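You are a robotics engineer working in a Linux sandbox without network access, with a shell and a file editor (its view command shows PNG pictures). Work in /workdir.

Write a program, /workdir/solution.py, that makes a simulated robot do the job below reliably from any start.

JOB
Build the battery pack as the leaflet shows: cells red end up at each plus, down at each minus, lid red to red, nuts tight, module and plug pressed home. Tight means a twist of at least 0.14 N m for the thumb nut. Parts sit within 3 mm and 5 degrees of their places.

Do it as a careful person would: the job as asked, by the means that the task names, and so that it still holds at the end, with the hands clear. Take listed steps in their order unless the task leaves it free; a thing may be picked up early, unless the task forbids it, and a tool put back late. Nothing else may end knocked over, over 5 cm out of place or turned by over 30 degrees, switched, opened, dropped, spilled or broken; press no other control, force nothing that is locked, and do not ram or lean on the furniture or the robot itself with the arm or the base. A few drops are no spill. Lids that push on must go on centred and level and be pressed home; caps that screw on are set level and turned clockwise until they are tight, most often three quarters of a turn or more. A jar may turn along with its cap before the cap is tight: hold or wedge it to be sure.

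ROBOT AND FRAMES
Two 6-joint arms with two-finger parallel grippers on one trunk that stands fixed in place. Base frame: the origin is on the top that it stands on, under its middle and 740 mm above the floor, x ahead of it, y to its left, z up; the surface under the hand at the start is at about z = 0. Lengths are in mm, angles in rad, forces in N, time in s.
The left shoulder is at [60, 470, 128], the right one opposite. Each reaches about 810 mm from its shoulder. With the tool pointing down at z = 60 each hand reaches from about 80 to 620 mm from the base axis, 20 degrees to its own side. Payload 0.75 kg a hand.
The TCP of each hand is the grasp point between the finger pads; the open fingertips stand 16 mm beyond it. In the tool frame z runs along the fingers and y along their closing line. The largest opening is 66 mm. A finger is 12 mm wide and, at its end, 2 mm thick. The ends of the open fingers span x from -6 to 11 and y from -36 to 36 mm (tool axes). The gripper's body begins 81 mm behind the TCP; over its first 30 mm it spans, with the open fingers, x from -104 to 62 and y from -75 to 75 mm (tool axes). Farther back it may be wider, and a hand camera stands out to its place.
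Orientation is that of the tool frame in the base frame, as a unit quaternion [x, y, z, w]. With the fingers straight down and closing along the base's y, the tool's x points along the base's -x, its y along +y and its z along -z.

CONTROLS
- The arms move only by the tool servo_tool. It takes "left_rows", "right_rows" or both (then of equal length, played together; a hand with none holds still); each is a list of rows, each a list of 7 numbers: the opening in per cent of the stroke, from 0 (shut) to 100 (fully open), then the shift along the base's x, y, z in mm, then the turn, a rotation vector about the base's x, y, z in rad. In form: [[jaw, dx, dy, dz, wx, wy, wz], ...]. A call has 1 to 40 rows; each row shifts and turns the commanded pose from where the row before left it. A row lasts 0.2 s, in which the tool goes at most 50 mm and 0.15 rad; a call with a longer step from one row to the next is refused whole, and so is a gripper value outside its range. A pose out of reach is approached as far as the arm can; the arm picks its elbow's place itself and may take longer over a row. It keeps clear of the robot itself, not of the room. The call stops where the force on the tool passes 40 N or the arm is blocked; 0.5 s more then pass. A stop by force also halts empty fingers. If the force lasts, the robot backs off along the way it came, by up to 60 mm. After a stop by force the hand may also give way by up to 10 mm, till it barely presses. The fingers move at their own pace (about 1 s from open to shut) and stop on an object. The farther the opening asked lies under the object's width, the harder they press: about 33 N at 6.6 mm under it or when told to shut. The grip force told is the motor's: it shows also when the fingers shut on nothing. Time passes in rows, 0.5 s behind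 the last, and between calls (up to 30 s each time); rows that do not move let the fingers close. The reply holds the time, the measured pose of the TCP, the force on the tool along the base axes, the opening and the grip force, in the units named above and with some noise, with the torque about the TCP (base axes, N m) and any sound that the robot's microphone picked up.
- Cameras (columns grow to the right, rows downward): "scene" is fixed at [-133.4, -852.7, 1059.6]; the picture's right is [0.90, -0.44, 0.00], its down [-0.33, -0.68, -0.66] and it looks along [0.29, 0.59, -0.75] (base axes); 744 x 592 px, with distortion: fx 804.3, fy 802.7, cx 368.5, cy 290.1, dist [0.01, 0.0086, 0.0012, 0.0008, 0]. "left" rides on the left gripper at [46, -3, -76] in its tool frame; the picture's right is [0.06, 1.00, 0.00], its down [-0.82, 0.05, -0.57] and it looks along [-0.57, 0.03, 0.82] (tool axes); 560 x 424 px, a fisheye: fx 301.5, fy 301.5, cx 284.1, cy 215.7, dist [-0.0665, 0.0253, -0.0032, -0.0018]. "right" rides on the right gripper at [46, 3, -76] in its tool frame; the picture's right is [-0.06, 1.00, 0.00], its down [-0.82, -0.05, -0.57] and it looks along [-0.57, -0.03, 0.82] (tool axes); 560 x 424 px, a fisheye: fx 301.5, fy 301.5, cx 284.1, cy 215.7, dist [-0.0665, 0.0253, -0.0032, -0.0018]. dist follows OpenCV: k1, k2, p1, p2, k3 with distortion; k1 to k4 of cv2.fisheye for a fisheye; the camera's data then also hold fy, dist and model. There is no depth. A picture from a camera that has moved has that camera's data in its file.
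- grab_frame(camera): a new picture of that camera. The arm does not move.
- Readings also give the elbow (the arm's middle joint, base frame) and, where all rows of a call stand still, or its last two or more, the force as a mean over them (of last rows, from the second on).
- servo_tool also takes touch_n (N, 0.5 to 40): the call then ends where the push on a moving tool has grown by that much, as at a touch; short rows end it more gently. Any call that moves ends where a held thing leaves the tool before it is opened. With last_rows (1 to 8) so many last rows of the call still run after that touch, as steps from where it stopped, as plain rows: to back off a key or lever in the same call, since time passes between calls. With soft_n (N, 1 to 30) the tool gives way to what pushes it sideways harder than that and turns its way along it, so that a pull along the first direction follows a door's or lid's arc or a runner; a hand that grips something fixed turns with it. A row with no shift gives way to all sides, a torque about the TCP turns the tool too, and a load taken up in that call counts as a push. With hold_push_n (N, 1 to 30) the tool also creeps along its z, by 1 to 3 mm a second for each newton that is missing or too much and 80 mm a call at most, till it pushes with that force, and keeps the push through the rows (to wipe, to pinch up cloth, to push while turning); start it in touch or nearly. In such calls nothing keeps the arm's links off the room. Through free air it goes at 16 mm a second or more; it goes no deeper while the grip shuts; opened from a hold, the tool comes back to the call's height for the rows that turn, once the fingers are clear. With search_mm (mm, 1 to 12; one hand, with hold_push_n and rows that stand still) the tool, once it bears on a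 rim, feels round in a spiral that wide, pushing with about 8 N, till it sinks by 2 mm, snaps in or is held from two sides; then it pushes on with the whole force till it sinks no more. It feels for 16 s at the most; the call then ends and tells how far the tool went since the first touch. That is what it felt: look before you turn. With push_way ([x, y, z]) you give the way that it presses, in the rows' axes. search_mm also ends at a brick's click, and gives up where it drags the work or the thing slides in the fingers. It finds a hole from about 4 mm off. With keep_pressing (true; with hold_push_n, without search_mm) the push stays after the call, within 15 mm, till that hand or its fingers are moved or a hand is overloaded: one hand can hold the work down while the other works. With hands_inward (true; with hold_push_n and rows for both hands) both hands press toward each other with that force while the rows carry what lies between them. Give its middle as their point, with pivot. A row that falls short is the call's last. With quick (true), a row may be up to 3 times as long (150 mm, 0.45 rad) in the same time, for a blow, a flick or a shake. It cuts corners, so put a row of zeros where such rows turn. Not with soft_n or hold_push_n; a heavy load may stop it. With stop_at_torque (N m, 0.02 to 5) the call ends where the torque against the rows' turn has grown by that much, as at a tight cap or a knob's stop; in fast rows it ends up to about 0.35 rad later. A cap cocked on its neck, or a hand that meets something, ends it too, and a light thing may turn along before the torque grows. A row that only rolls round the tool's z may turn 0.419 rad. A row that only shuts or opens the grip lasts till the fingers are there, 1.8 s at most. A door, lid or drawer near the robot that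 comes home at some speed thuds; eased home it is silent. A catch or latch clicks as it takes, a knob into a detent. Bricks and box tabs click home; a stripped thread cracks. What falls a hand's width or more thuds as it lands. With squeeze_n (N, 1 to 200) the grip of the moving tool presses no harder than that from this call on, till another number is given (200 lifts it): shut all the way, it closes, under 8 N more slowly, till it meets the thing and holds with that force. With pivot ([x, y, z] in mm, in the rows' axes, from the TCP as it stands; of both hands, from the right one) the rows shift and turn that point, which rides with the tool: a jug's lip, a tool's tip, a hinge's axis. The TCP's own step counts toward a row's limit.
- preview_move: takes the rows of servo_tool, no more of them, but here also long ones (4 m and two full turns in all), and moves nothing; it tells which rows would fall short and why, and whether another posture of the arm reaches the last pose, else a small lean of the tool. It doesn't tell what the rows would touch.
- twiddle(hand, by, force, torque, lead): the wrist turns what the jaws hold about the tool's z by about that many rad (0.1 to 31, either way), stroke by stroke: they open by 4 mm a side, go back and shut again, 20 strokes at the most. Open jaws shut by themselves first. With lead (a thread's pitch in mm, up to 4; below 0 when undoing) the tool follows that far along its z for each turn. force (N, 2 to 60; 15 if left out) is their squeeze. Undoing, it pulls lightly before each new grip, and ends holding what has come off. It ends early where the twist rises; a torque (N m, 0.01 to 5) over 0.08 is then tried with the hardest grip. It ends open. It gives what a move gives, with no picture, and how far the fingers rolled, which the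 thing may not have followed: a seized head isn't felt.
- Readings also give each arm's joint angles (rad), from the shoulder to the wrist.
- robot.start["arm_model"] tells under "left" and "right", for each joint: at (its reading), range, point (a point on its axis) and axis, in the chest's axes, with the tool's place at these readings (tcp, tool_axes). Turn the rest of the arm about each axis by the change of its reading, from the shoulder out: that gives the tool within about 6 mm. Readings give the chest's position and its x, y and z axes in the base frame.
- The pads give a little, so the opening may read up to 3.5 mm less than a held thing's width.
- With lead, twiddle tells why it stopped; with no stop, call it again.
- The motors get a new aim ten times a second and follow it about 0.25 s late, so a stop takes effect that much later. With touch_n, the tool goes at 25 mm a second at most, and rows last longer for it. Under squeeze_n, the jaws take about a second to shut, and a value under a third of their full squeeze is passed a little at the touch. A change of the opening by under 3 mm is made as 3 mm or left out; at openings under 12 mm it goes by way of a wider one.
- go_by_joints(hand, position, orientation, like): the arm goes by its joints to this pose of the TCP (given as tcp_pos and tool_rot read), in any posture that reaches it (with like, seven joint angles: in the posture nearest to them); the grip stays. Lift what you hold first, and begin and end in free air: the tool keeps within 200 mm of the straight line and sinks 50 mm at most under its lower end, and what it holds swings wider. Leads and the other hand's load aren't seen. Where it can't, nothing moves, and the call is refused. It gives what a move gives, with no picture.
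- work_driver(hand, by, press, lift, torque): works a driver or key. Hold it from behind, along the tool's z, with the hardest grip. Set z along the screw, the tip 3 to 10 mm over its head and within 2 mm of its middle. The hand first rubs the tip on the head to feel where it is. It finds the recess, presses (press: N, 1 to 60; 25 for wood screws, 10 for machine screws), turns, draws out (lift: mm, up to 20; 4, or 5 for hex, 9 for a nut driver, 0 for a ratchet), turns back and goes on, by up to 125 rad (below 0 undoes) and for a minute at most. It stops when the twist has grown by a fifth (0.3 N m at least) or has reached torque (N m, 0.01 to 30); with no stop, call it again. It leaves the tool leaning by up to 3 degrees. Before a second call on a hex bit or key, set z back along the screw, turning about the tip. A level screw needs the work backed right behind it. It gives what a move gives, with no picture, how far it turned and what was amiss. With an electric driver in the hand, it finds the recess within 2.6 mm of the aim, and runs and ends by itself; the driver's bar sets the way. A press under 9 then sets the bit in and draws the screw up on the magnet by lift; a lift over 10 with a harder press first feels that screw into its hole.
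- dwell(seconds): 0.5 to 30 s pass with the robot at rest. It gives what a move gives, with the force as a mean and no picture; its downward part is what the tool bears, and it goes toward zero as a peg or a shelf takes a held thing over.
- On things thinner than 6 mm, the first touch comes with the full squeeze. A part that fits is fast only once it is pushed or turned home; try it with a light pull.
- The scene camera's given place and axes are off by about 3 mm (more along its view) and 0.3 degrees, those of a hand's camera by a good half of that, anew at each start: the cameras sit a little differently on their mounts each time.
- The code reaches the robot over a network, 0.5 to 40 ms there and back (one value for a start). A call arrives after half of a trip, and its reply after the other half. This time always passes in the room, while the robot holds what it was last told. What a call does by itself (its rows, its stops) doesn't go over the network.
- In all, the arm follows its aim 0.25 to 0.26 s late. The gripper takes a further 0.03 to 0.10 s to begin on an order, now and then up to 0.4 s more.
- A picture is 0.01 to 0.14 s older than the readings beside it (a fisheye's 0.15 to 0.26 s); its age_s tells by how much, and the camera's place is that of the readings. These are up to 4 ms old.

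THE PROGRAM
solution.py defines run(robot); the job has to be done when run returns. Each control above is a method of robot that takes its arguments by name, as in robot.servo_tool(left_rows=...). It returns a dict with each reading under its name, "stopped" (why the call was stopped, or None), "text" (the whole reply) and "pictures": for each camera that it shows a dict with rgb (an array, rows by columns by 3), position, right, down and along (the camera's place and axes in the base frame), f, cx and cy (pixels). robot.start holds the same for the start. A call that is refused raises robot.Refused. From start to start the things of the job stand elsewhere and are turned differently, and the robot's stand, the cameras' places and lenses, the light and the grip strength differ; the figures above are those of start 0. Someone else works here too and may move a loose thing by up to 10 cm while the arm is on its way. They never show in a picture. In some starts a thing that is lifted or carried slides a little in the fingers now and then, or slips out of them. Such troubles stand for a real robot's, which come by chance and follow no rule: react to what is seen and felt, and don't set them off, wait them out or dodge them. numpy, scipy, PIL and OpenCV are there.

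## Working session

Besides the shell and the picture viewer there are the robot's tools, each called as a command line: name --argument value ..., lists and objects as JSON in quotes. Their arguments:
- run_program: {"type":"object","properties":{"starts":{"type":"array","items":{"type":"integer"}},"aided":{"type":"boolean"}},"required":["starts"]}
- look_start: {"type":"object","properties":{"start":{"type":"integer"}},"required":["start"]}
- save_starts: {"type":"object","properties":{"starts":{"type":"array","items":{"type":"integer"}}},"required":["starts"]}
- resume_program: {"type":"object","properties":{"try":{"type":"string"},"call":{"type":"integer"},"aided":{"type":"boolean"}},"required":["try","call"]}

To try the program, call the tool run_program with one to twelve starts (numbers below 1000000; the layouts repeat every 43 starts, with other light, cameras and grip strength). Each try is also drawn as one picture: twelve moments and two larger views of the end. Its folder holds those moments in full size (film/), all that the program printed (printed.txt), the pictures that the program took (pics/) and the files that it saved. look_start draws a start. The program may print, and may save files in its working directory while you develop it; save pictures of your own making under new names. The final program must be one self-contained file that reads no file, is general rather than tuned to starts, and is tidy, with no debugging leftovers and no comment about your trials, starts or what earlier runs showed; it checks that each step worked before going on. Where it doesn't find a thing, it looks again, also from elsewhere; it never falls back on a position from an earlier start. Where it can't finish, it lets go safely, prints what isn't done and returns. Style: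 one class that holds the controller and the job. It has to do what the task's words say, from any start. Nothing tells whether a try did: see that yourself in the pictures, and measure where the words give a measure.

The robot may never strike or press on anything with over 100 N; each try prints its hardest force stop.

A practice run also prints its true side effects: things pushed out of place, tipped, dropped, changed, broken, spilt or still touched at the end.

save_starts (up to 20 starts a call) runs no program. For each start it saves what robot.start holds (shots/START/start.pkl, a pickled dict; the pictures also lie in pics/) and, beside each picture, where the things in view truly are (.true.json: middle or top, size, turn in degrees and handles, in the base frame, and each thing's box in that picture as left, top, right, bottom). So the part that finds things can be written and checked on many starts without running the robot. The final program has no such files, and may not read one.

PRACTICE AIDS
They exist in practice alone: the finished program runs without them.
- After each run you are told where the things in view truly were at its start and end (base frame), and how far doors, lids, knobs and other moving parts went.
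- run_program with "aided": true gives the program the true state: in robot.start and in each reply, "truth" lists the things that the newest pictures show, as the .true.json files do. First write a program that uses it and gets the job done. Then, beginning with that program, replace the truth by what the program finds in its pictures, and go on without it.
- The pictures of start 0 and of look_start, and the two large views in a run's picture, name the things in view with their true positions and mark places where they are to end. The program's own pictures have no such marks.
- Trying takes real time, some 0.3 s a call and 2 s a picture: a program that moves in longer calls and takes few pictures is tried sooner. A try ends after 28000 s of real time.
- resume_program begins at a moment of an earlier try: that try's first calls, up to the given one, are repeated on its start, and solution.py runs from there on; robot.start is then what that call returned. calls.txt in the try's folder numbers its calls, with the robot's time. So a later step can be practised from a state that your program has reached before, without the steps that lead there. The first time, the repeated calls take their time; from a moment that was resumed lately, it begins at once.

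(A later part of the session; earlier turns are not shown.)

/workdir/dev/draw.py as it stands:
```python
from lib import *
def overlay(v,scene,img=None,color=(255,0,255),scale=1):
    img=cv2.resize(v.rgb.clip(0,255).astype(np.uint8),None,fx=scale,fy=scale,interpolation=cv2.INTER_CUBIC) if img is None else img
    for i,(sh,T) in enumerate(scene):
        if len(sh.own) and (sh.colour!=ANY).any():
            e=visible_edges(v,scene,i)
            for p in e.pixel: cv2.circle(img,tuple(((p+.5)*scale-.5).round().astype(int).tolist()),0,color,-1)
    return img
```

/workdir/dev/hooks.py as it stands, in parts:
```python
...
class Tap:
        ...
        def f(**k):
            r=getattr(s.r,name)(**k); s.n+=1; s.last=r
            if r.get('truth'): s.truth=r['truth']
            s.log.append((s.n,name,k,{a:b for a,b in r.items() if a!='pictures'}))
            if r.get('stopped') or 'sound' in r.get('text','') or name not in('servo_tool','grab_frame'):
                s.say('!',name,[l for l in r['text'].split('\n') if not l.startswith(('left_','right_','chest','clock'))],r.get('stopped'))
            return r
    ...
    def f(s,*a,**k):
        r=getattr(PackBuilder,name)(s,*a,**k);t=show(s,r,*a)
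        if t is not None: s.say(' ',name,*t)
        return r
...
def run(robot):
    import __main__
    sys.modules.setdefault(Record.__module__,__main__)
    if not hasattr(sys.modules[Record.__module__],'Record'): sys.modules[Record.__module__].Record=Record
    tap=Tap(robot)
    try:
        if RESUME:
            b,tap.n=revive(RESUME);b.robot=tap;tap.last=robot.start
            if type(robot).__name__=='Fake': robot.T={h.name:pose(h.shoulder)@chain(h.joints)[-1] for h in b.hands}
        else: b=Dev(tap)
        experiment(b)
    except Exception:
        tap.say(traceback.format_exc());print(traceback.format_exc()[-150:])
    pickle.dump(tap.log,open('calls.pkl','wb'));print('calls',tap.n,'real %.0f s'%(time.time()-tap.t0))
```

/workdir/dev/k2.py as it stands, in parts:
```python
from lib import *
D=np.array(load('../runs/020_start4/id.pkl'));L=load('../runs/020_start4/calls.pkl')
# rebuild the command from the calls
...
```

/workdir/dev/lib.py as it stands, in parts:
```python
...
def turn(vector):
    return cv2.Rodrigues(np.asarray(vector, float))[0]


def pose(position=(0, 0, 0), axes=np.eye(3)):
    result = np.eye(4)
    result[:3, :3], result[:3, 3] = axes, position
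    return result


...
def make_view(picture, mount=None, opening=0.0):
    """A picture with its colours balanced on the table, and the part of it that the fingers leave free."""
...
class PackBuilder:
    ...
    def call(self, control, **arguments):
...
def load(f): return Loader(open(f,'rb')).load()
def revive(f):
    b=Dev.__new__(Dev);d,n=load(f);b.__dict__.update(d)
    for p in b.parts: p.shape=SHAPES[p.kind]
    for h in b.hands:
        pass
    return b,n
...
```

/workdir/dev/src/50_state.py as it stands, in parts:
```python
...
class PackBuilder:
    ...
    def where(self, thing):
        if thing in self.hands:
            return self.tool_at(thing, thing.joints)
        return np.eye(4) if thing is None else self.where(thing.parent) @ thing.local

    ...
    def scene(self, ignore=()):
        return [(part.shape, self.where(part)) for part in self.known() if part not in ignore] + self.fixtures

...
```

run_program --starts '[4,21,7,0]' --aided true

```text
start 4: the program ran to its end; ended at 914 s after 364 calls; force stops 0; side effects: cell spacer is still touched; picture: runs/025_start4/film.png
truly, at the start (base frame, mm): cell cradle middle [246.0, 34.0, 45.0], turned -90.0 degrees; teal cell middle [184.0, 251.0, 38.0], turned -65.0 degrees; teal cell middle [131.0, 268.0, 38.0], turned -15.0 degrees; teal cell middle [164.0, 200.0, 38.0], turned 35.0 degrees; teal cell middle [148.0, 234.0, 38.0], turned 85.0 degrees; teal cell middle [289.0, 329.0, 9.0], turned 11.0 degrees; teal cell middle [200.0, 217.0, 38.0], turned -175.0 degrees; yellow cell spacer middle [119.0, -115.0, 6.0], turned -44.0 degrees; contact lid middle [282.0, -250.0, 10.0], turned -81.0 degrees; thumb nut middle [324.0, -80.0, 8.0], turned 117.0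 degrees; thumb nut middle [340.0, -219.0, 8.0], turned -103.0 degrees; blue protection module middle [287.0, 454.0, 9.0], turned 109.0 degrees; orange link plug middle [464.0, -217.0, 6.0], turned -162.0 degrees; battery pack leaflet middle [550.0, 44.0, 133.0], turned -94.0 degrees; cell stand middle [166.0, 243.0, 10.0], turned -65.0 degrees
truly, at the end (base frame, mm): cell cradle middle [237.0, 24.0, 45.0], turned -83.0 degrees; teal cell middle [235.0, 35.0, 43.0], turned 155.0 degrees; teal cell middle [233.0, 57.0, 43.0], turned -32.0 degrees; teal cell middle [231.0, 79.0, 43.0], turned 60.0 degrees; teal cell middle [243.0, -30.0, 43.0], turned 65.0 degrees; teal cell middle [241.0, -8.0, 43.0], turned -4.0 degrees; teal cell middle [238.0, 14.0, 43.0], turned 151.0 degrees; yellow cell spacer middle [324.0, -476.0, 207.0], turned 177.0 degrees; contact lid middle [282.0, -250.0, 10.0], turned -81.0 degrees; thumb nut middle [324.0, -80.0, 8.0], turned 117.0 degrees; thumb nut middle [340.0, -219.0, 8.0], turned -103.0 degrees; blue protection module middle [287.0, 454.0, 9.0], turned 109.0 degrees; orange link plug middle [464.0, -217.0, 6.0], turned -162.0 degrees; cell stand middle [166.0, 243.0, 10.0], turned -64.0 degrees
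Setback: the cell doesn't go into its place
Setback: the cradle is not where it was
Setback: the cradle is not where it was
Setback: the cradle is not where it was
Setback: the cradle is not where it was
Setback: the cradle is not where it was
Setback: the cradle is not where it was
Setback: the cradle is not where it was
Setback: the cradle is not where it was
Setback: the cradle is not where it was
Setback: the cradle is not where it was
Setback: the cradle is not where it was
Setback: the cradle is not where it was
Setback: the cradle is not where it was
Setback: the cradle is not where it was
Setback: the cradle is not where it was
Setback: the cradle is not where it was
Setback: the cradle is not where it was
Setback: the cradle is not where it was
Setback: the cradle is not where it was
Setback: the cradle is not where it was
Setback: the cradle is not where it was
Setback: the cradle is not where it was
Setback: the cradle is not where it was
Setback: the cradle is not where it was
calls 364 real 481 s

start 21: the program ran to its end; ended at 393 s after 179 calls; force stops 0; side effects: none; picture: runs/025_start21/film.png
truly, at the start (base frame, mm): cell cradle middle [299.0, 63.0, 45.0], turned 159.0 degrees; teal cell middle [207.0, 226.0, 38.0], turned -113.0 degrees; teal cell middle [185.0, 276.0, 38.0], turned -63.0 degrees; teal cell middle [155.0, 207.0, 38.0], turned -13.0 degrees; teal cell middle [170.0, 242.0, 38.0], turned 37.0 degrees; teal cell middle [310.0, 260.0, 9.0], turned -53.0 degrees; teal cell middle [192.0, 191.0, 38.0], turned 137.0 degrees; yellow cell spacer middle [95.0, 7.0, 6.0], turned -101.0 degrees; contact lid middle [185.0, -131.0, 10.0], turned -87.0 degrees; thumb nut middle [271.0, -171.0, 8.0],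 turned 92.0 degrees; thumb nut middle [369.0, -113.0, 8.0], turned -42.0 degrees; blue protection module middle [290.0, 374.0, 9.0], turned -18.0 degrees; orange link plug middle [440.0, -201.0, 6.0], turned -79.0 degrees; battery pack leaflet middle [537.0, 96.0, 133.0], turned -95.0 degrees; cell stand middle [188.0, 234.0, 10.0], turned -113.0 degrees
truly, at the end (base frame, mm): cell cradle middle [299.0, 63.0, 45.0], turned 159.0 degrees; teal cell middle [350.0, 43.0, 43.0], turned -156.0 degrees; teal cell middle [248.0, 82.0, 43.0], turned -30.0 degrees; teal cell middle [310.0, 58.0, 43.0], turned 125.0 degrees; teal cell middle [289.0, 66.0, 43.0], turned 130.0 degrees; teal cell middle [268.0, 74.0, 43.0], turned 161.0 degrees; teal cell middle [330.0, 51.0, 43.0], turned -175.0 degrees; yellow cell spacer middle [95.0, 7.0, 6.0], turned -101.0 degrees; contact lid middle [185.0, -131.0, 10.0], turned -87.0 degrees; thumb nut middle [271.0, -171.0, 8.0], turned 92.0 degrees; thumb nut middle [369.0, -113.0, 8.0], turned -42.0 degrees; blue protection module middle [290.0, 374.0, 9.0], turned -18.0 degrees; orange link plug middle [440.0, -201.0, 6.0], turned -79.0 degrees; cell stand middle [188.0, 234.0, 10.0], turned -113.0 degrees
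Setback: no way to bring the spacer to its place
Setback: no way to bring the spacer to its place
Setback: no way to bring the spacer to its place
Setback: no way to bring the spacer to its place
Setback: no way to bring the spacer to its place
Setback: no way to bring the spacer to its place
Setback: no way to bring the spacer to its place
Setback: no way to bring the spacer to its place
Setback: no way to bring the spacer to its place
Setback: no way to bring the spacer to its place
Setback: no way to bring the spacer to its place
Setback: no way to bring the spacer to its place
Setback: no way to bring the spacer to its place
Setback: no way to bring the spacer to its place
Setback: no way to bring the spacer to its place
Setback: no way to bring the spacer to its place
Setback: no way to bring the spacer to its place
Setback: no way to bring the spacer to its place
Setback: no way to bring the spacer to its place
Setback: no way to bring the spacer to its place
Setback: no way to bring the spacer to its place
Setback: no way to bring the spacer to its place
Setback: no way to bring the spacer to its place
Setback: no way to bring the spacer to its place
Setback: no way to bring the spacer to its place
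calls 179 real 200 s

start 7: the program ran to its end; ended at 770 s after 312 calls; force stops 0; side effects: none; picture: runs/025_start7/film.png
truly, at the start (base frame, mm): cell cradle middle [241.0, 64.0, 45.0], turned 63.0 degrees; teal cell middle [331.0, 300.0, 9.0], turned 168.0 degrees; teal cell middle [221.0, 322.0, 38.0], turned -44.0 degrees; teal cell middle [216.0, 246.0, 38.0], turned 6.0 degrees; teal cell middle [219.0, 284.0, 38.0], turned 56.0 degrees; teal cell middle [261.0, 319.0, 38.0], turned 106.0 degrees; teal cell middle [256.0, 243.0, 38.0], turned 156.0 degrees; yellow cell spacer middle [120.0, -54.0, 6.0], turned 92.0 degrees; contact lid middle [223.0, -165.0, 10.0], turned -108.0 degrees; thumb nut middle [344.0, -61.0, 8.0], turned -90.0 degrees; thumb nut middle [419.0, -108.0, 8.0], turned -54.0 degrees; blue protection module middle [287.0, 465.0, 9.0], turned -44.0 degrees; orange link plug middle [427.0, -158.0, 6.0], turned -31.0 degrees; battery pack leaflet middle [495.0, 144.0, 133.0], turned -86.0 degrees; cell stand middle [239.0, 283.0, 10.0], turned -94.0 degrees
truly, at the end (base frame, mm): cell cradle middle [242.0, 64.0, 45.0], turned 63.0 degrees; teal cell middle [256.0, 94.0, 43.0], turned 153.0 degrees; teal cell middle [267.0, 113.0, 43.0], turned -127.0 degrees; teal cell middle [237.0, 54.0, 43.0], turned 29.0 degrees; teal cell middle [247.0, 73.0, 43.0], turned 33.0 degrees; teal cell middle [217.0, 15.0, 43.0], turned -8.0 degrees; teal cell middle [227.0, 34.0, 43.0], turned 88.0 degrees; yellow cell spacer middle [236.0, 54.0, 89.0], turned 63.0 degrees; contact lid middle [223.0, -165.0, 10.0], turned -108.0 degrees; thumb nut middle [344.0, -61.0, 8.0], turned -90.0 degrees; thumb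 nut middle [419.0, -108.0, 8.0], turned -54.0 degrees; blue protection module middle [287.0, 465.0, 9.0], turned -44.0 degrees; orange link plug middle [427.0, -158.0, 6.0], turned -31.0 degrees; cell stand middle [239.0, 283.0, 10.0], turned -94.0 degrees; battery pack leaflet middle [495.0, 144.0, 133.0], turned -86.0 degrees
Setback: the cradle is not where it was
Setback: the cradle is not where it was
Setback: the cradle is not where it was
Setback: the cradle is not where it was
Setback: the cradle is not where it was
Setback: the cradle is not where it was
Setback: the cradle is not where it was
Setback: the right arm was stopped: stopped in row 32 (right hand): the held thing left the tool; the commanded pose is now the measured one
Setback: the cradle is not where it was
Setback: the cradle is not where it was
Setback: the cradle is not where it was
Setback: the right arm was stopped: stopped in row 33 (right hand): the held thing left the tool; the commanded pose is now the measured one
ng
    raise Impasse("can't find the " + ", ".join(part.kind for part in self.parts if part.local is None))
<run_path>.Impasse: can't find the spacer

calls 312 real 366 s

start 0: the program ran to its end; ended at 275 s after 88 calls; force stops 0; side effects: none; picture: runs/025_start0/film.png
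truly, at the start (base frame, mm): cell cradle middle [189.0, -118.0, 45.0], turned -142.0 degrees; teal cell middle [322.0, 80.0, 38.0], turned -102.0 degrees; teal cell middle [291.0, 126.0, 38.0], turned -52.0 degrees; teal cell middle [275.0, 51.0, 38.0], turned -2.0 degrees; teal cell middle [283.0, 88.0, 38.0], turned 48.0 degrees; teal cell middle [416.0, 187.0, 9.0], turned 7.0 degrees; teal cell middle [314.0, 43.0, 38.0], turned 148.0 degrees; yellow cell spacer middle [152.0, -316.0, 6.0], turned 172.0 degrees; contact lid middle [302.0, -353.0, 10.0], turned -79.0 degrees; thumb nut middle [352.0, -140.0, 8.0], turned -102.0 degrees; thumb nut middle [327.0, -214.0, 8.0], turned 97.0 degrees; blue protection module middle [121.0, 251.0, 9.0], turned -33.0 degrees; orange link plug middle [393.0, -369.0, 6.0], turned -44.0 degrees; cell stand middle [303.0, 84.0, 10.0], turned -102.0 degrees; battery pack leaflet middle [558.0, -91.0, 133.0], turned -84.0 degrees
truly, at the end (base frame, mm): cell cradle middle [189.0, -118.0, 45.0], turned -142.0 degrees; teal cell middle [395.0, 180.0, 9.0], turned -161.0 degrees; yellow cell spacer middle [152.0, -316.0, 6.0], turned 172.0 degrees; contact lid middle [302.0, -353.0, 10.0], turned -79.0 degrees; thumb nut middle [327.0, -214.0, 8.0], turned 97.0 degrees; blue protection module middle [121.0, 251.0, 9.0], turned -33.0 degrees; orange link plug middle [393.0, -369.0, 6.0], turned -44.0 degrees; battery pack leaflet middle [348.0, -4.0, 78.0], turned -99.0 degrees
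Setback: the stand is not where it was
ind the " + ", ".join(part.kind for part in self.parts if part.local is None))
<run_path>.Impasse: can't find the stand, cell, cell, cell, cell, cell

calls 88 real 143 s
```

```bash
cd /workdir/runs; cut -c1-190 025_start0/log.txt | head -75
```

```text
1 ! go_by_joints [] None
3 ! go_by_joints [] None
5   spot s cr0 False 0.71
5   spot s st1 True 0.87 [305.  89.   0.] [-2. -5. -0.]
5   count_cells [('ce2', -1), ('ce3', -1), ('ce4', 1), ('ce5', 1), ('ce6', -1)]
5   count_cells [('ce2', -1), ('ce3', -1), ('ce4', 1), ('ce5', 1), ('ce6', -1)]
5   spot s ce7 False 0.68
5   spot s sp8 False 0.62
5   spot s li9 True 0.99 [ 307. -348.    0.] [-5. -5.  0.]
5   spot s nu10 True 0.96 [ 354. -135.    0.] [-2. -5. -0.]
5   spot s nu11 False 0.78
5   spot s mo12 True 0.87 [121. 256.   0.] [ 0. -5. -0.]
5   spot s pl13 True 1.00 [ 410. -354.    6.] [-5. -4.  0.]
5    fit s 3.0mm 0.12deg li9:0.54 pl13:0.93 0.0s
7   spot l st1 True 0.99 [307.  89.   0.] [-4. -5. -0.]
7    fit l 0.7mm 1.02deg st1:0.97 ce2:0.79 ce3:0.84 ce4:0.69 ce5:0.81 ce6:0.70 nu10:0.81 0.2s
7   spot l cr0 False 0.63
7   count_cells [('ce2', -1), ('ce3', -1), ('ce4', 1), ('ce5', 1), ('ce6', -1)]
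7   spot l ce7 True 0.99 [414. 193.   9.] [ 2. -6.  0.]
7   spot l sp8 False 0.44
7   spot l nu11 True 0.92 [ 332. -210.    0.] [-5. -4. -0.]
7    fit l 0.2mm 0.09deg st1:0.99 ce2:0.81 ce3:0.84 ce4:0.69 ce5:0.84 ce6:0.69 ce7:0.75 nu10:0.81 nu11:0.94 0.1s
10   spot r li9 True 1.00 [ 307. -349.   -0.] [-5. -4.  0.]
10    fit r 4.0mm 1.84deg li9:0.64 nu11:1.00 pl13:0.91 0.1s
10   spot r cr0 True 0.82 [ 190. -116.    0.] [-1. -2. -0.]
10   spot r sp8 False 0.63
10    fit r 2.8mm 1.20deg cr0:0.71 li9:0.65 nu11:1.00 pl13:0.86 0.1s
12   spot s sp8 False 0.63
12    fit s 1.6mm 0.01deg cr0:0.50 li9:0.57 pl13:0.93 0.1s
14    fit r 1.7mm 0.63deg cr0:0.77 st1:0.94 ce2:1.00 ce3:1.00 ce4:0.83 ce5:0.88 ce6:0.96 li9:0.67 nu10:0.84 nu11:0.83 pl13:0.90 0.3s
14   spot r sp8 False 0.34
14    fit r 0.1mm 0.01deg cr0:0.77 st1:0.93 ce2:1.00 ce3:1.00 ce4:0.83 ce5:0.88 ce6:0.97 li9:0.68 nu10:0.84 nu11:0.85 pl13:0.90 0.1s
16    fit r 1.4mm 0.13deg st1:0.66 ce4:0.83 0.1s
16   spot r sp8 False 0.33
16    fit r 0.4mm 0.03deg st1:0.66 ce4:0.83 0.0s
19    fit l 3.0mm 0.43deg st1:0.83 ce2:0.91 ce3:0.95 ce4:0.96 ce5:0.78 ce7:0.86 0.1s
19   spot l sp8 False 0.22
19    fit l 0.5mm 0.10deg st1:0.86 ce2:0.93 ce3:0.95 ce4:0.93 ce5:0.78 ce7:0.86 0.1s
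21    fit l 1.0mm 0.16deg st1:0.95 ce7:0.73 mo12:0.35 0.1s
21   spot l sp8 False 0.43
21    fit l 0.3mm 0.05deg st1:0.95 ce7:0.70 mo12:0.35 0.0s
24    fit r 0.0mm 0.00deg  0.0s
24   spot r sp8 False 0.35
24    fit r 0.0mm 0.00deg  0.0s
26    fit r 1.0mm 0.31deg cr0:0.60 ce3:0.06 ce5:0.06 li9:0.67 nu11:0.38 0.1s
26   spot r sp8 True 0.87 [ 146. -314.    0.] [ 6. -2. -0.]
26    fit r 0.5mm 0.07deg cr0:0.60 ce5:0.06 sp8:1.00 li9:0.68 nu11:0.38 0.1s
26 == checkpoint cell in socket 1
26   choose ce5 right -0.98 0.28 direct
30    fit r 1.7mm 0.50deg mo12:0.32 0.2s
30   seen st1 0.00 0.93 NOT [ 3. -3. -0.]
30   spot r st1 False 0.47
30   spot r ce2 False 0.25
30    fit r 0.3mm 0.01deg mo12:0.33 0.0s
30 SETBACK Setback('the stand is not where it was')
33   spot s st1 False 0.42
33   spot s ce2 False 0.30
33    fit s 0.3mm 0.01deg cr0:0.16 sp8:0.59 li9:0.58 pl13:0.94 0.1s
35    fit l 0.9mm 0.40deg cr0:0.33 0.1s
35   spot l st1 False 0.31
35   spot l ce2 False 0.30
35    fit l 0.8mm 0.03deg cr0:0.34 0.1s
37    fit l 0.0mm 0.00deg ce7:0.01 0.1s
37   spot l st1 False 0.45
37   spot l ce2 False 0.22
37    fit l 0.0mm 0.00deg ce7:0.01 0.1s
39    fit l 0.0mm 0.00deg  0.1s
39   spot l st1 False 0.49
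39   spot l ce2 False 0.34
39    fit l 0.0mm 0.00deg  0.1s
41    fit l 0.0mm 0.00deg ce7:0.01 0.0s
41   spot l st1 False 0.48
41   spot l ce2 False 0.33
41    fit l 0.0mm 0.00deg ce7:0.01 0.0s
43    fit l 0.0mm 0.00deg cr0:0.17 li9:0.01 0.1s
```

View /workdir/runs/025_start0/film.png

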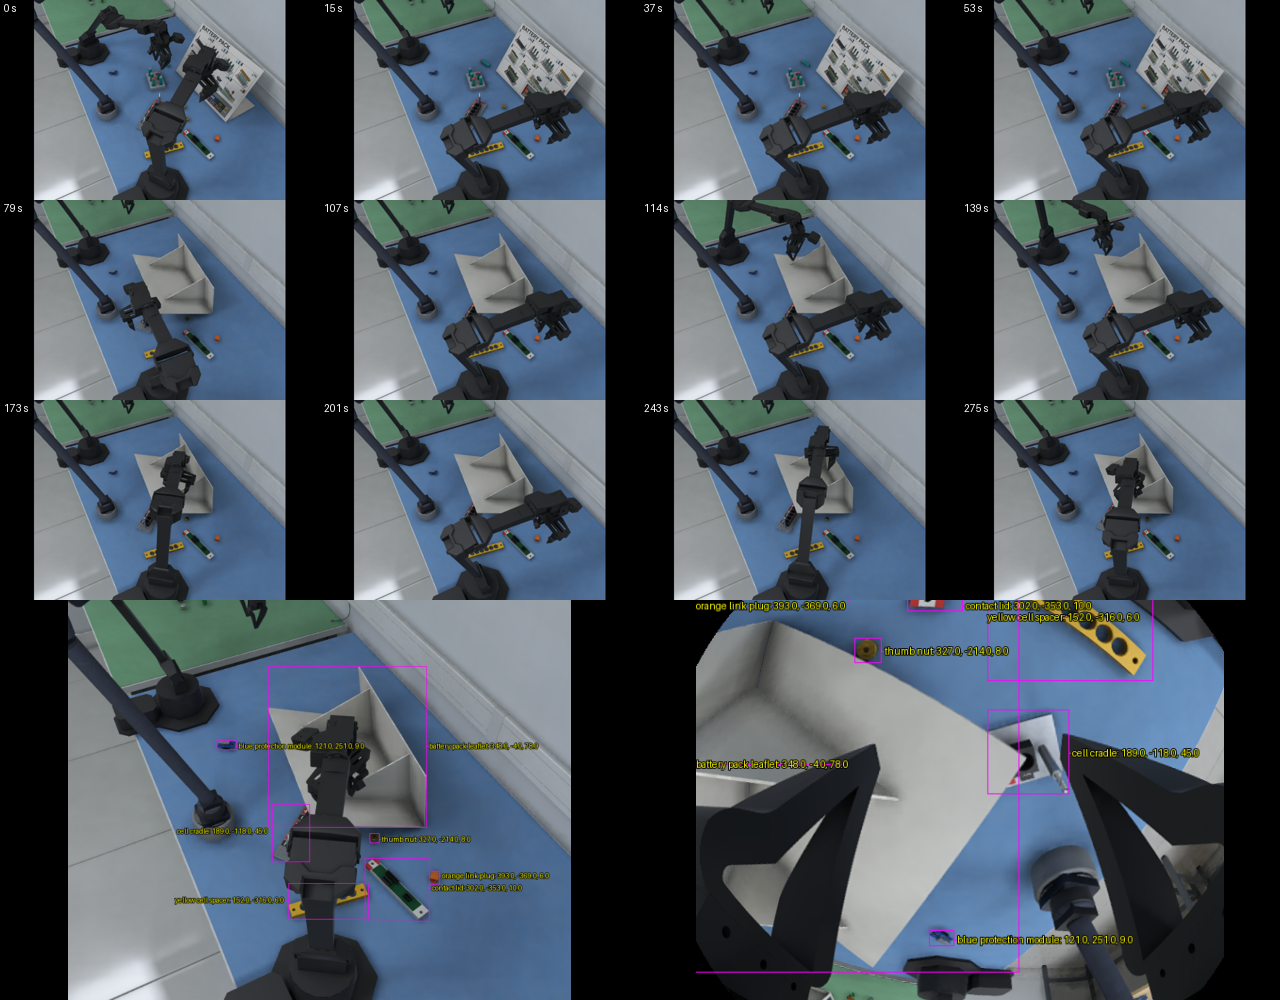

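```bash
cd /workdir/dev; cat > d4.py <<'E'
from lib import *
import glob
r='../runs/025_start0/'
b,n=revive(r+'ck_26.pkl');T=b.fixtures[-1][1];print(len(b.fixtures),T[:3,3],np.degrees(np.arctan2(T[1,0],T[0,0])),pose([558,-91,0],turn([0,0,np.radians(-84)]))@[0,-96.5,0,1])
L=load(r+'calls.pkl')
for n,name,k,rep in L[12:30]:
    if name!='grab_frame': print(n,list(k)[0],len(list(k.values())[0]),rep['clock'],np.round(rep['left_tcp_pos']),np.round(rep['right_tcp_pos']),[l for l in rep['text'].split('\n') if 'sound' in l or 'hear' in l])
E
python d4.py; cat ../runs/025_start0/calls.txt | sed -n 20,30p | cut -c1-200
```

```text
5 [534.67 197.72   0.  ] -137.87506173696931 [ 462.03 -101.09    0.      1.  ]
13 right_rows 21 42.7 [311. 470. 238.] [ 234. -194.  203.] []
15 right_rows 17 47.4 [311. 470. 238.] [ 494. -138.  195.] []
17 right_rows 22 52.9 [311. 471. 238.] [ 314. -470.  239.] []
18 left_rows 16 56.7 [455. 312. 204.] [ 314. -470.  239.] []
20 left_rows 18 61.4 [258. 370. 156.] [ 314. -470.  238.] []
22 left_rows 16 65.7 [313. 470. 233.] [ 313. -470.  238.] []
23 right_rows 22 70.7 [314. 470. 234.] [ 559. -243.  161.] []
25 right_rows 37 79.2 [314. 471. 235.] [  80. -261.  202.] []
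27 right_rows 2 81.3 [314. 471. 235.] [  79. -262.  202.] []
28 right_rows 40 90.0 [314. 471. 235.] [263.  44. 124.] []
29 right_rows 6 91.7 [314. 471. 235.] [273.  58. 118.] []
20 61.4 s servo_tool
21 61.4 s grab_frame
22 65.7 s servo_tool
23 70.7 s servo_tool
24 70.7 s grab_frame
25 79.2 s servo_tool
26 79.2 s grab_frame
27 81.3 s servo_tool
28 90.0 s servo_tool
29 91.7 s servo_tool
30 91.8 s grab_frame
```

```bash
cd /workdir/runs; grep -v "spot\|count_c" 025_start4/log.txt | sed -n '8,40p' | cut -c1-170; echo ...; grep -n "release\|SETBACK" 025_start4/log.txt | head -12 | cut -c1-150; grep -A22 "checkpoint spacer" 025_start4/log.txt | head -24 | cut -c1-170
```

```text
14    fit s 0.2mm 0.04deg cr0:0.79 sp8:0.71 li9:0.55 nu10:0.79 nu11:0.90 pl13:0.89 0.1s
16    fit l 5.2mm 0.34deg cr0:0.52 sp8:0.56 nu10:0.76 0.1s
16    fit l 3.0mm 0.28deg cr0:0.53 st1:0.90 ce2:0.76 ce3:0.89 ce4:0.85 ce5:0.87 ce6:0.87 ce7:0.90 sp8:0.55 nu10:0.82 0.2s
18    fit l 0.0mm 0.00deg  0.0s
18    fit l 0.0mm 0.00deg  0.0s
21    fit l 0.0mm 0.00deg  0.0s
21    fit l 0.0mm 0.00deg  0.0s
24    fit r 4.6mm 0.47deg cr0:0.60 st1:0.94 ce2:1.00 ce3:0.94 ce4:0.91 ce5:1.00 ce6:1.00 sp8:0.33 li9:0.91 nu10:0.85 0.2s
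24    fit r 0.3mm 0.03deg cr0:0.60 st1:0.93 ce2:1.00 ce3:0.94 ce4:0.91 ce5:1.00 ce6:1.00 sp8:0.42 li9:0.92 nu10:0.85 0.1s
27    fit l 3.5mm 1.70deg cr0:0.47 st1:0.80 ce2:0.95 ce3:0.93 ce4:0.81 ce5:1.00 ce7:0.82 0.1s
27    fit l 0.6mm 0.14deg cr0:0.54 st1:0.81 ce2:0.98 ce3:0.93 ce4:0.83 ce5:1.00 ce7:0.82 mo12:0.67 0.1s
27 == checkpoint cell in socket 1
27   choose ce3 left -0.98 0.25 direct
30    fit l 3.2mm 0.57deg cr0:0.19 st1:0.95 ce2:0.94 ce3:0.85 ce4:0.70 ce5:0.88 ce6:0.82 sp8:0.66 0.1s
30   seen st1 0.95 0.96
30   seen ce3 0.85 0.82
32    fit l 0.8mm 0.24deg cr0:0.11 st1:0.86 ce2:0.89 ce3:0.67 ce4:0.64 ce5:0.84 ce6:0.79 sp8:0.69 0.1s
32   seen st1 0.86 0.94
32   seen ce3 0.67 0.63
34   nudge [-0.3  0.  -0.3] F [-1. -1.  1.] w 30.0
35   set_jaw F [ 0. -1.  6.] w 16.8
37    fit l 1.0mm 0.40deg cr0:0.05 st1:0.95 ce2:0.98 ce3:0.76 ce4:0.66 ce5:0.91 ce6:0.84 sp8:0.65 0.2s
37   seen ce3 0.76 0.53
39    fit l 4.1mm 0.17deg cr0:0.83 st1:0.33 ce3:0.64 sp8:0.05 li9:0.58 0.3s
39   seen ce3 0.64 0.49
39   seen cr0 0.83 0.92
41    fit l 1.4mm 0.43deg cr0:0.86 st1:0.12 ce3:0.71 li9:0.81 0.2s
41   seen ce3 0.71 0.53
41   seen cr0 0.86 0.93
43   nudge [-0.1 -0.3  0.3] F [0. 2. 1.] w 16.8
44   nudge [ 0.9 -0.1  1.4] F [0. 1. 1.] w 16.8
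45   nudge [ 1.2 -0.5  2.9] F [1. 0. 7.] w 16.8
46   nudge [-0.   0.1  0. ] F [ 1. -1.  3.] w 16.8
...
74:49   release ce3 [-0.29  0.02  1.58 -0.22  0.38 -0.  ]
99:72   release ce4 [-0.52  0.03  0.91 -0.3   0.11 -0.  ]
118:93   release ce7 [-0.01  0.58  0.36  0.36  0.    0.  ]
154:128   release ce7 [ 0.14  0.29  0.17 -0.28  0.15 -0.  ]
191:161   release ce6 [-1.03  0.12 -0.48 -0.09 -1.15  0.  ]
230:196   release ce2 [-0.97  0.16 -0.26 -0.29 -0.84 -0.  ]
269:231 SETBACK Setback("the cell doesn't go into its place")
291:249   release ce5 [-0.84 -0.    0.41 -0.36 -0.98  0.  ]
307:263 SETBACK Setback('the cradle is not where it was')
317:267 SETBACK Setback('the cradle is not where it was')
327:271 SETBACK Setback('the cradle is not where it was')
337:275 SETBACK Setback('the cradle is not where it was')
249 == checkpoint spacer
249   choose sp8 right -1.0 0.14 direct
254    fit r 1.1mm 0.13deg cr0:0.30 sp8:0.46 0.1s
254   seen sp8 0.46 0.83
256    fit r 0.7mm 0.04deg cr0:0.23 sp8:0.44 0.1s
256   seen sp8 0.44 0.82
258   nudge [-0.7 -0.6 -0.3] F [0. 1. 2.] w 42.0
259   set_jaw F [-1. -0.  4.] w 29.1
261    fit r 0.0mm 0.00deg cr0:0.21 sp8:0.55 0.1s
261   seen sp8 0.55 0.91
263    fit r 0.5mm 0.33deg st1:0.96 sp8:0.55 0.1s
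263   seen sp8 0.55 0.91
263   seen cr0 0.00 0.00 NOT [-10.   5.  -0.]
263   spot r cr0 False 0.29
263    fit r 0.3mm 0.06deg st1:0.96 sp8:0.56 0.0s
263 SETBACK Setback('the cradle is not where it was')
265   spot s cr0 True 1.00 [256.  30.   0.] [-10.   4.  -0.]
265    fit s 0.4mm 0.03deg cr0:0.67 st1:0.19 ce2:0.85 ce3:0.82 ce4:0.88 ce5:0.95 ce6:0.75 ce7:0.82 sp8:0.16 li9:0.50 nu10:0.74 nu11:0.90 mo12:0.15 pl13:0.89 0.2s
265 == checkpoint spacer
265   choose sp8 right -1.0 0.09 direct
267    fit r 0.3mm 0.16deg cr0:1.00 st1:0.97 sp8:0.60 mo12:0.36 0.2s
267   seen sp8 0.60 0.92
267   seen cr0 1.00 0.00 NOT [-7.  2. -1.]
267   spot r cr0 False 0.26
```

```bash
cd /workdir/dev; cat > pv.py <<'E'
# pv.py run call... : pictures of these calls with the model drawn in
from draw import *
import json,glob
def view_at(r,n,tag='post'):
    b,_=revive(f'{r}/{tag}_{n}.pkl');L=load(r+'/calls.pkl');gr=[(c[0],c[2]['camera']) for c in L if c[1]=='grab_frame'];cam=dict(gr)[n]
    fs=sorted(f for f in glob.glob(r+'/pics/*.png') if not os.path.basename(f).startswith('000'));f=fs[len(fs)-len(gr)+[g[0] for g in gr].index(n)]
    p=json.load(open(f[:-4]+'.json'));p['rgb']=cv2.imread(f)[...,::-1];h=b.scene_camera if cam=='scene' else b.hands[cam=='right']
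    v=make_view(p) if cam=='scene' else make_view(p,h.mount,h.opening);v.hand=h;v.camera=b.where(h)@h.mount;return b,v
if __name__=='__main__':
    T=[]
    for a in sys.argv[1:]:
        if not a.isdigit(): r='../runs/'+a;continue
        b,v=view_at(r,int(a),'post' if os.path.exists(f'{r}/post_{a}.pkl') else 'pre');img=cv2.resize(overlay(v,b.scene()),(560,424));cv2.putText(img,r[8:]+' '+a,(3,14),0,.5,(255,255,0),1);T.append(img)
    k=min(3,len(T)) if len(T)!=4 else 2;T+=[0*T[0]]*(-len(T)%k)
    cv2.imwrite('m1.png',np.vstack([np.hstack(T[i:i+k]) for i in range(0,len(T),k)])[...,::-1])
E
python pv.py 025_start4 30 37 263 271 025_start7 $(grep "cr0.*NOT" ../runs/025_start7/log.txt | head -1 | cut -d' ' -f1) 025_start4 39; sed -n 200,270p ../runs/025_start4/log.txt | grep "nudge\|choose" | cut -c1-100
```

```text
168   nudge [0.5 0.1 0.1] F [0. 1. 1.] w 29.7
177   nudge [ 0.3  2.6 -1.3] F [ 0.  0. -2.] w 16.8
178   nudge [0.6 0.2 0.5] F [-1.  3. -1.] w 16.8
179   nudge [ 1.5 -1.4  5.3] F [ 1. -0.  9.] w 16.8
183   nudge [-0.1 -1.2 -0. ] F [ 1. -2.  0.] w 16.8
184   nudge [-0.3  0.6 -0.2] F [-1.  3. -1.] w 16.8
185   nudge [ 0.4 -1.3  4.9] F [-1.  2.  9.] w 16.8
189   nudge [ 0.4 -1.1  2. ] F [ 1. -2.  0.] w 16.8
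190   nudge [-0.2 -0.  -0.3] F [ 2. -2.  0.] w 16.8
191   nudge [ 0.5  1.5 -0.9] F [ 0. -1.  1.] w 16.8
192   nudge [0.3 1.4 0.8] F [0. 2. 4.] w 16.8
193   nudge [ 0.   0.  -0.1] F [ 1. -3.  4.] w 16.8
196   choose ce5 left 1.0 0.13 direct
203   nudge [-0.6 -1.   1. ] F [ 0. -0.  2.] w 30.0
212   nudge [0.6 0.4 0.6] F [-0.  2. -2.] w 16.8
213   nudge [ 1.3 -1.1  5. ] F [ 0. -2.  6.] w 16.8
217   nudge [ 0.5 -1.1  2.4] F [-1.  6. -1.] w 16.8
218   nudge [-0.8 -0.2 -0.8] F [ 2. -4.  0.] w 16.8
219   nudge [-0.8 -0.4  0.3] F [-2.  4. -1.] w 16.8
220   nudge [-0.6 -0.5  0.4] F [0. 0. 0.] w 16.8
221   nudge [-0.1 -0.8  4.8] F [-0. -1.  8.] w 16.8
225   nudge [ 0.9 -1.4  4.4] F [ 0. -2.  4.] w 16.8
229   nudge [ 0.5 -2.7  2.6] F [ 0. -3.  1.] w 16.8
230   nudge [-0.1 -0.6  0.5] F [ 1. -3. -0.] w 16.8
231   nudge [ 0.1 -0.7  4.5] F [ 0. -1.  9.] w 16.8
```

View /workdir/dev/m1.png

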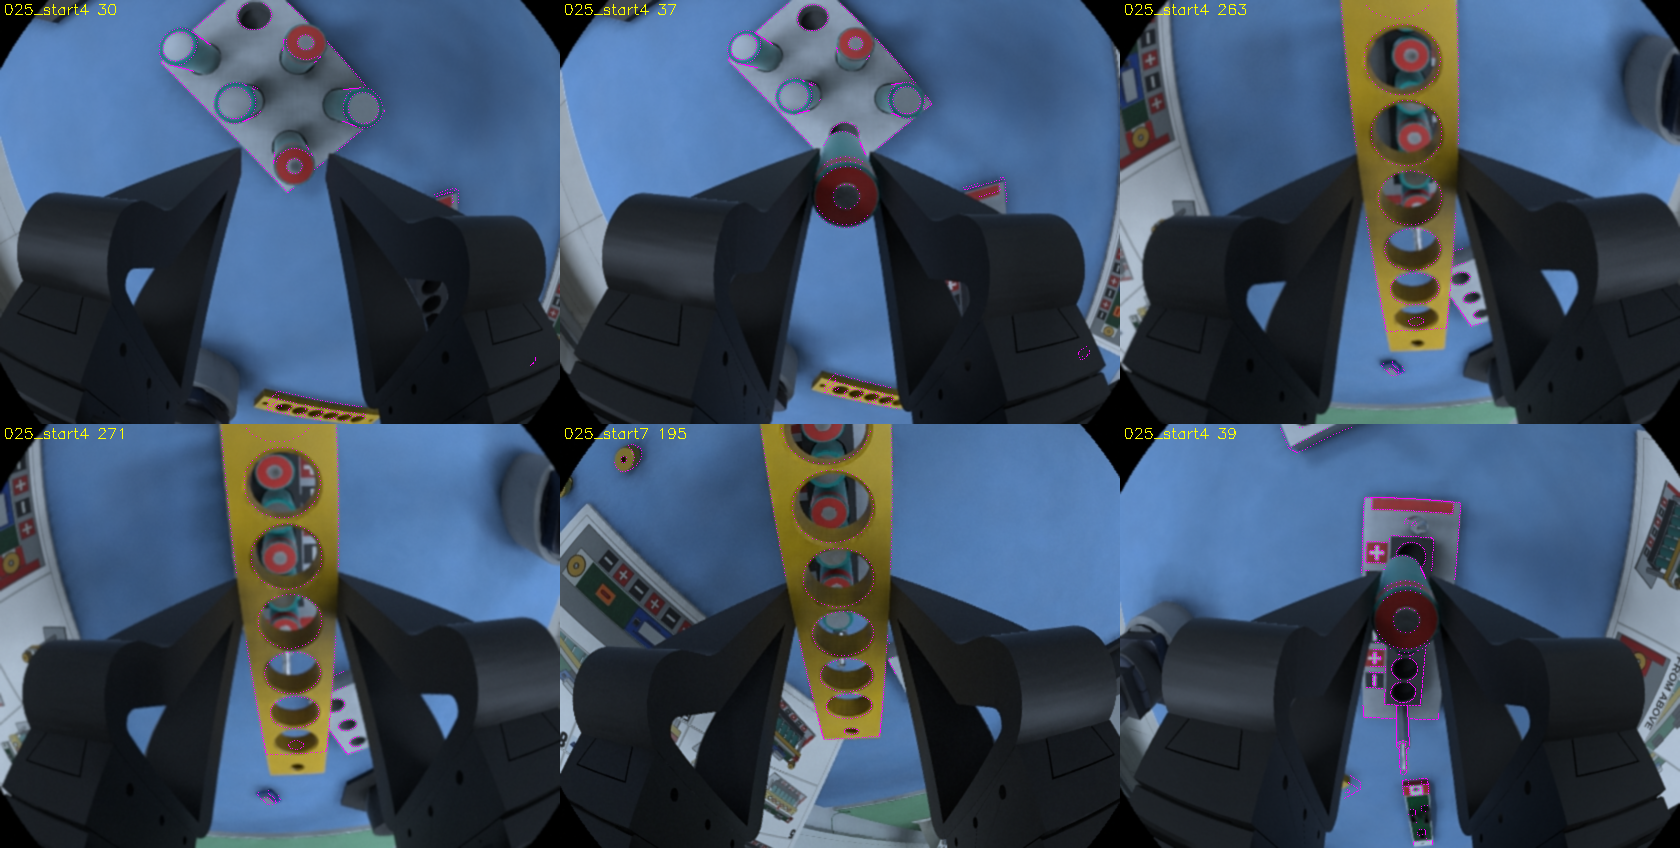

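```bash
cd /workdir/dev; cat > pz.py <<'E'
# pz.py run call... : zoom round the fingertips
from pv import *
T=[];Zm=int(os.environ.get('Z',3))
for a in sys.argv[1:]:
    if not a.isdigit(): r='../runs/'+a;continue
    b,v=view_at(r,int(a),'post' if os.path.exists(f'{r}/post_{a}.pkl') else 'pre');v.rgb=255*(v.rgb/255).clip(0,1)**.7;img=cv2.getRectSubPix(overlay(v,b.scene(),scale=Zm),(500,600),(284.*Zm,float(os.environ.get('CY',140))*Zm));cv2.putText(img,r[8:]+' '+a,(3,14),0,.5,(255,255,0),1);T.append(img)
k=min(3,len(T));T+=[0*T[0]]*(-len(T)%k)
cv2.imwrite('m1.png',np.vstack([np.hstack(T[i:i+k]) for i in range(0,len(T),k)])[...,::-1])
E
python pz.py 025_start4 210 223 227; sed -n 231,292p ../runs/025_start4/log.txt | grep -v "spot\|seen\|count" | cut -c1-130
```

```text
196 == checkpoint cell in socket 6
196   choose ce5 left 1.0 0.13 direct
199    fit l 0.7mm 0.13deg cr0:0.53 st1:0.93 ce2:0.91 ce3:0.77 ce4:0.85 ce5:0.88 ce6:0.90 ce7:0.90 nu10:1.00 0.2s
201    fit l 0.5mm 0.06deg cr0:0.46 st1:0.84 ce2:0.78 ce3:0.80 ce4:0.94 ce5:0.87 ce6:0.77 ce7:0.76 0.1s
203   nudge [-0.6 -1.   1. ] F [ 0. -0.  2.] w 30.0
204   set_jaw F [-0. -0.  2.] w 16.8
206    fit l 0.5mm 0.07deg cr0:0.53 st1:0.98 ce2:0.95 ce3:0.88 ce4:0.67 ce5:0.88 ce6:0.90 ce7:0.88 nu10:0.95 0.2s
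208    fit l 1.3mm 0.14deg cr0:0.92 ce2:0.89 ce4:0.88 ce5:0.85 ce7:1.00 sp8:0.59 li9:0.56 nu10:0.83 0.2s
210    fit l 0.8mm 0.08deg cr0:0.86 ce2:0.84 ce5:0.84 ce7:0.77 sp8:0.49 li9:0.57 0.2s
212   nudge [0.6 0.4 0.6] F [-0.  2. -2.] w 16.8
213   nudge [ 1.3 -1.1  5. ] F [ 0. -2.  6.] w 16.8
215    fit l 0.4mm 0.07deg cr0:0.86 ce2:0.92 ce5:0.82 ce7:0.76 sp8:0.53 li9:0.59 nu10:0.80 0.1s
217   nudge [ 0.5 -1.1  2.4] F [-1.  6. -1.] w 16.8
218   nudge [-0.8 -0.2 -0.8] F [ 2. -4.  0.] w 16.8
219   nudge [-0.8 -0.4  0.3] F [-2.  4. -1.] w 16.8
220   nudge [-0.6 -0.5  0.4] F [0. 0. 0.] w 16.8
221   nudge [-0.1 -0.8  4.8] F [-0. -1.  8.] w 16.8
223    fit l 0.7mm 0.10deg cr0:0.90 ce2:0.87 ce5:0.79 ce7:0.73 sp8:0.52 li9:0.56 0.2s
225   nudge [ 0.9 -1.4  4.4] F [ 0. -2.  4.] w 16.8
227    fit l 0.2mm 0.09deg cr0:0.87 ce2:0.88 ce5:0.78 ce7:0.81 sp8:0.53 li9:0.60 0.2s
229   nudge [ 0.5 -2.7  2.6] F [ 0. -3.  1.] w 16.8
230   nudge [-0.1 -0.6  0.5] F [ 1. -3. -0.] w 16.8
231   nudge [ 0.1 -0.7  4.5] F [ 0. -1.  9.] w 16.8
231 SETBACK Setback("the cell doesn't go into its place")
231 == checkpoint cell in socket 6
231   choose ce5 left 1.0 0.09 direct
233    fit l 0.8mm 0.07deg cr0:0.91 ce2:0.88 ce5:0.83 ce7:0.97 sp8:0.57 li9:0.58 nu10:0.82 0.2s
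235    fit l 0.4mm 0.08deg cr0:0.93 ce2:0.90 ce5:0.78 ce7:0.79 sp8:0.50 li9:0.62 0.2s
237   nudge [ 0.  -0.2  0.8] F [-2.  3. -2.] w 16.8
238   nudge [ 0.5 -1.   5.2] F [ 0. -2.  6.] w 16.8
240    fit l 0.3mm 0.05deg cr0:0.93 ce2:0.84 ce5:0.77 ce7:0.71 sp8:0.52 li9:0.56 0.2s
242   nudge [ 0.4 -1.5  2.1] F [ 0. -3.  0.] w 16.8
243   nudge [-0.  -0.5  0.3] F [ 0. -3.  0.] w 16.8
244   nudge [ 0.8  2.  -2.2] F [ 1. -2. -0.] w 16.8
245   nudge [1.  1.4 1.1] F [-3.  6.  1.] w 16.8
246   nudge [0. 0. 0.] F [-1.  4. -1.] w 16.8
249    fit l 0.3mm 0.06deg cr0:0.91 ce2:0.84 ce5:0.90 ce7:0.80 sp8:0.57 li9:0.64 0.2s
249   release ce5 [-0.84 -0.    0.41 -0.36 -0.98  0.  ]
249 == checkpoint spacer
```

View /workdir/dev/m1.png

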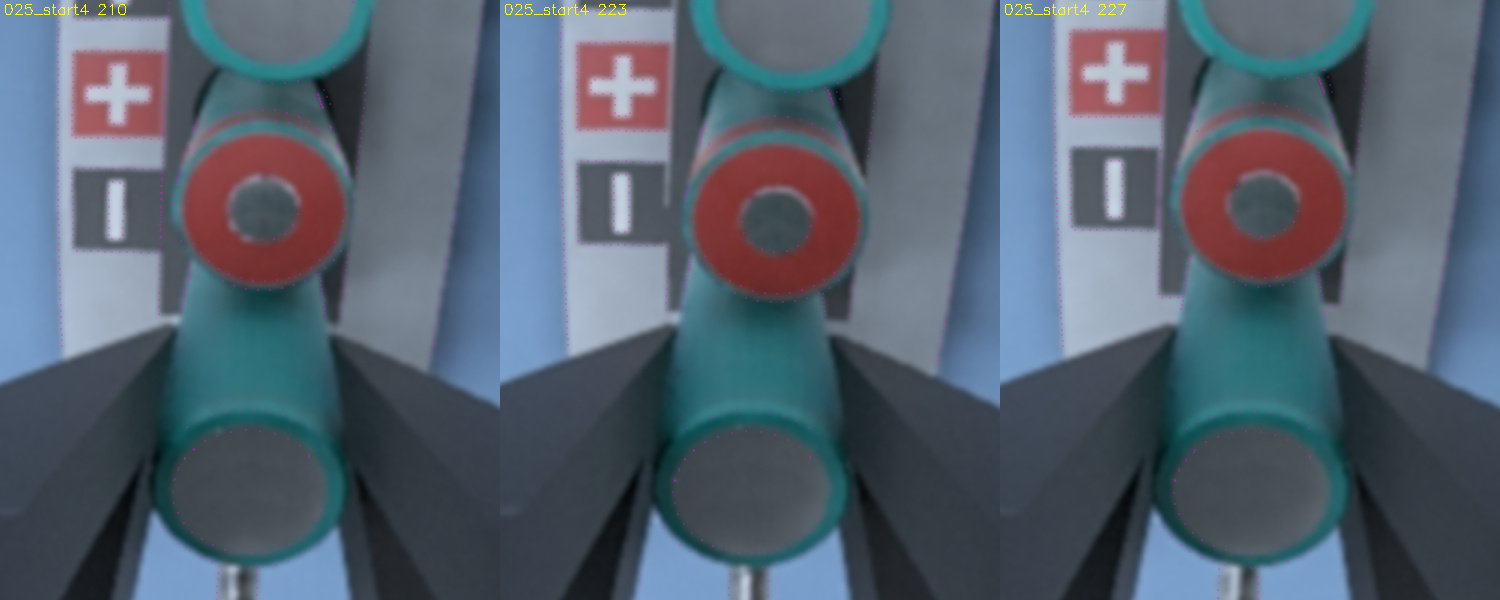

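```bash
cd /workdir/dev; grep -B7 -A14 "! servo" ../runs/025_start7/log.txt | grep -v "count\|^--" | cut -c1-150 | head -60; cat > cl.py <<'E'
from lib import *
r='../runs/'+sys.argv[1];L=load(r+'/calls.pkl')
for n,name,k,rep in L:
    if int(sys.argv[2])<=n<=int(sys.argv[3]) and name!='grab_frame':
        h='left' if 'left' in str(list(k.items())[0]) else 'right';print(n,h,len(list(k.values())[0]),rep['clock'],np.round(rep[h+'_tcp_pos']),rep[h+'_force'],rep[h+'_grip_width'],rep['stopped'] or '',[(t['centre'],t['yaw'],t['tilt']) for t in rep.get('truth',[]) if len(sys.argv)>4 and sys.argv[4] in t['name']])
E
```

```text
217   choose sp8 right -0.98 0.09 direct
219    fit r 0.1mm 0.04deg st1:0.71 sp8:0.66 nu10:0.72 0.1s
219   seen sp8 0.66 0.94
219   seen cr0 0.00 0.00 NOT [ 2. -1. -0.]
219   spot r cr0 False 0.23
219    fit r 0.1mm 0.01deg st1:0.71 sp8:0.67 nu10:0.70 0.0s
219 SETBACK Setback('the cradle is not where it was')
220 ! servo_tool ["right joints allow a turn about the tool's z of: [2.967, -2.967]", 'heard: thud', 'stopped in row 32 (right hand): the held thing l
220 SETBACK Setback('the right arm was stopped: stopped in row 32 (right hand): the held thing left the tool; the commanded pose is now the measured o
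223 ! go_by_joints [] None
224   spot s cr0 True 0.99 [240.  67.   0.] [ 2. -3. -0.]
224   spot s sp8 False 0.24
224    fit s 0.2mm 0.01deg cr0:0.77 st1:0.91 ce2:0.94 ce3:0.94 ce4:1.00 ce5:0.94 ce6:0.93 ce7:0.94 li9:0.51 nu10:0.79 nu11:0.84 pl13:0.89 0.1s
227    fit l 0.6mm 0.08deg cr0:0.84 ce2:0.69 ce3:0.76 ce4:0.45 ce5:0.73 ce6:0.61 ce7:0.83 li9:0.48 nu10:0.80 nu11:0.88 pl13:0.97 0.2s
227   spot l sp8 True 1.00 [ 294. -468.    0.] [-1.  2. -0.]
227    fit l 0.2mm 0.03deg cr0:0.84 ce2:0.67 ce3:0.71 ce4:0.46 ce5:0.71 ce6:0.61 ce7:0.83 li9:0.46 nu10:0.80 nu11:0.88 pl13:0.97 0.1s
227 == checkpoint spacer
227   choose sp8 right -0.98 0.14 direct
231    fit r 1.2mm 0.04deg sp8:0.97 0.1s
231   seen sp8 0.97 0.95
233    fit r 0.5mm 0.27deg sp8:0.89 0.0s
233   seen sp8 0.89 0.94
248   spot r cr0 False 0.25
248    fit r 0.1mm 0.00deg sp8:0.68 nu10:0.71 0.0s
248 SETBACK Setback('the cradle is not where it was')
250   spot s cr0 True 1.00 [239.  66.   0.] [ 3. -2. -0.]
250    fit s 0.1mm 0.01deg cr0:0.78 st1:0.90 ce2:0.94 ce3:0.94 ce4:1.00 ce5:0.94 ce6:0.93 ce7:1.00 li9:0.51 nu10:0.82 nu11:0.84 pl13:0.89 0.1s
250 == checkpoint spacer
250   choose sp8 right -0.98 0.08 direct
251 ! servo_tool ["right joints allow a turn about the tool's z of: [2.967, -2.967]", 'stopped in row 33 (right hand): the held thing left the tool; t
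251 SETBACK Setback('the right arm was stopped: stopped in row 33 (right hand): the held thing left the tool; the commanded pose is now the measured o
254 ! go_by_joints [] None
256   spot s sp8 False 0.39
256    fit s 0.1mm 0.00deg cr0:0.61 st1:0.91 li9:0.51 nu10:0.79 nu11:0.84 pl13:0.86 0.1s
258    fit l 0.9mm 0.13deg cr0:0.54 st1:0.98 ce2:0.15 ce3:0.09 ce4:0.07 ce6:0.12 li9:0.39 nu10:0.86 nu11:0.84 pl13:0.88 0.3s
258   spot l sp8 False 0.69
258    fit l 0.2mm 0.03deg cr0:0.54 st1:0.99 ce2:0.14 ce3:0.09 ce4:0.07 ce6:0.12 li9:0.39 nu10:0.86 nu11:0.84 pl13:0.88 0.2s
262    fit r 0.2mm 0.05deg ce3:0.55 ce5:0.08 li9:0.91 0.1s
262   spot r sp8 False 0.54
262    fit r 0.1mm 0.02deg ce3:0.55 ce5:0.08 li9:0.92 0.0s
264    fit r 0.0mm 0.00deg  0.0s
264   spot r sp8 False 0.22
264    fit r 0.0mm 0.00deg  0.0s
266    fit r 0.0mm 0.00deg  0.0s
```

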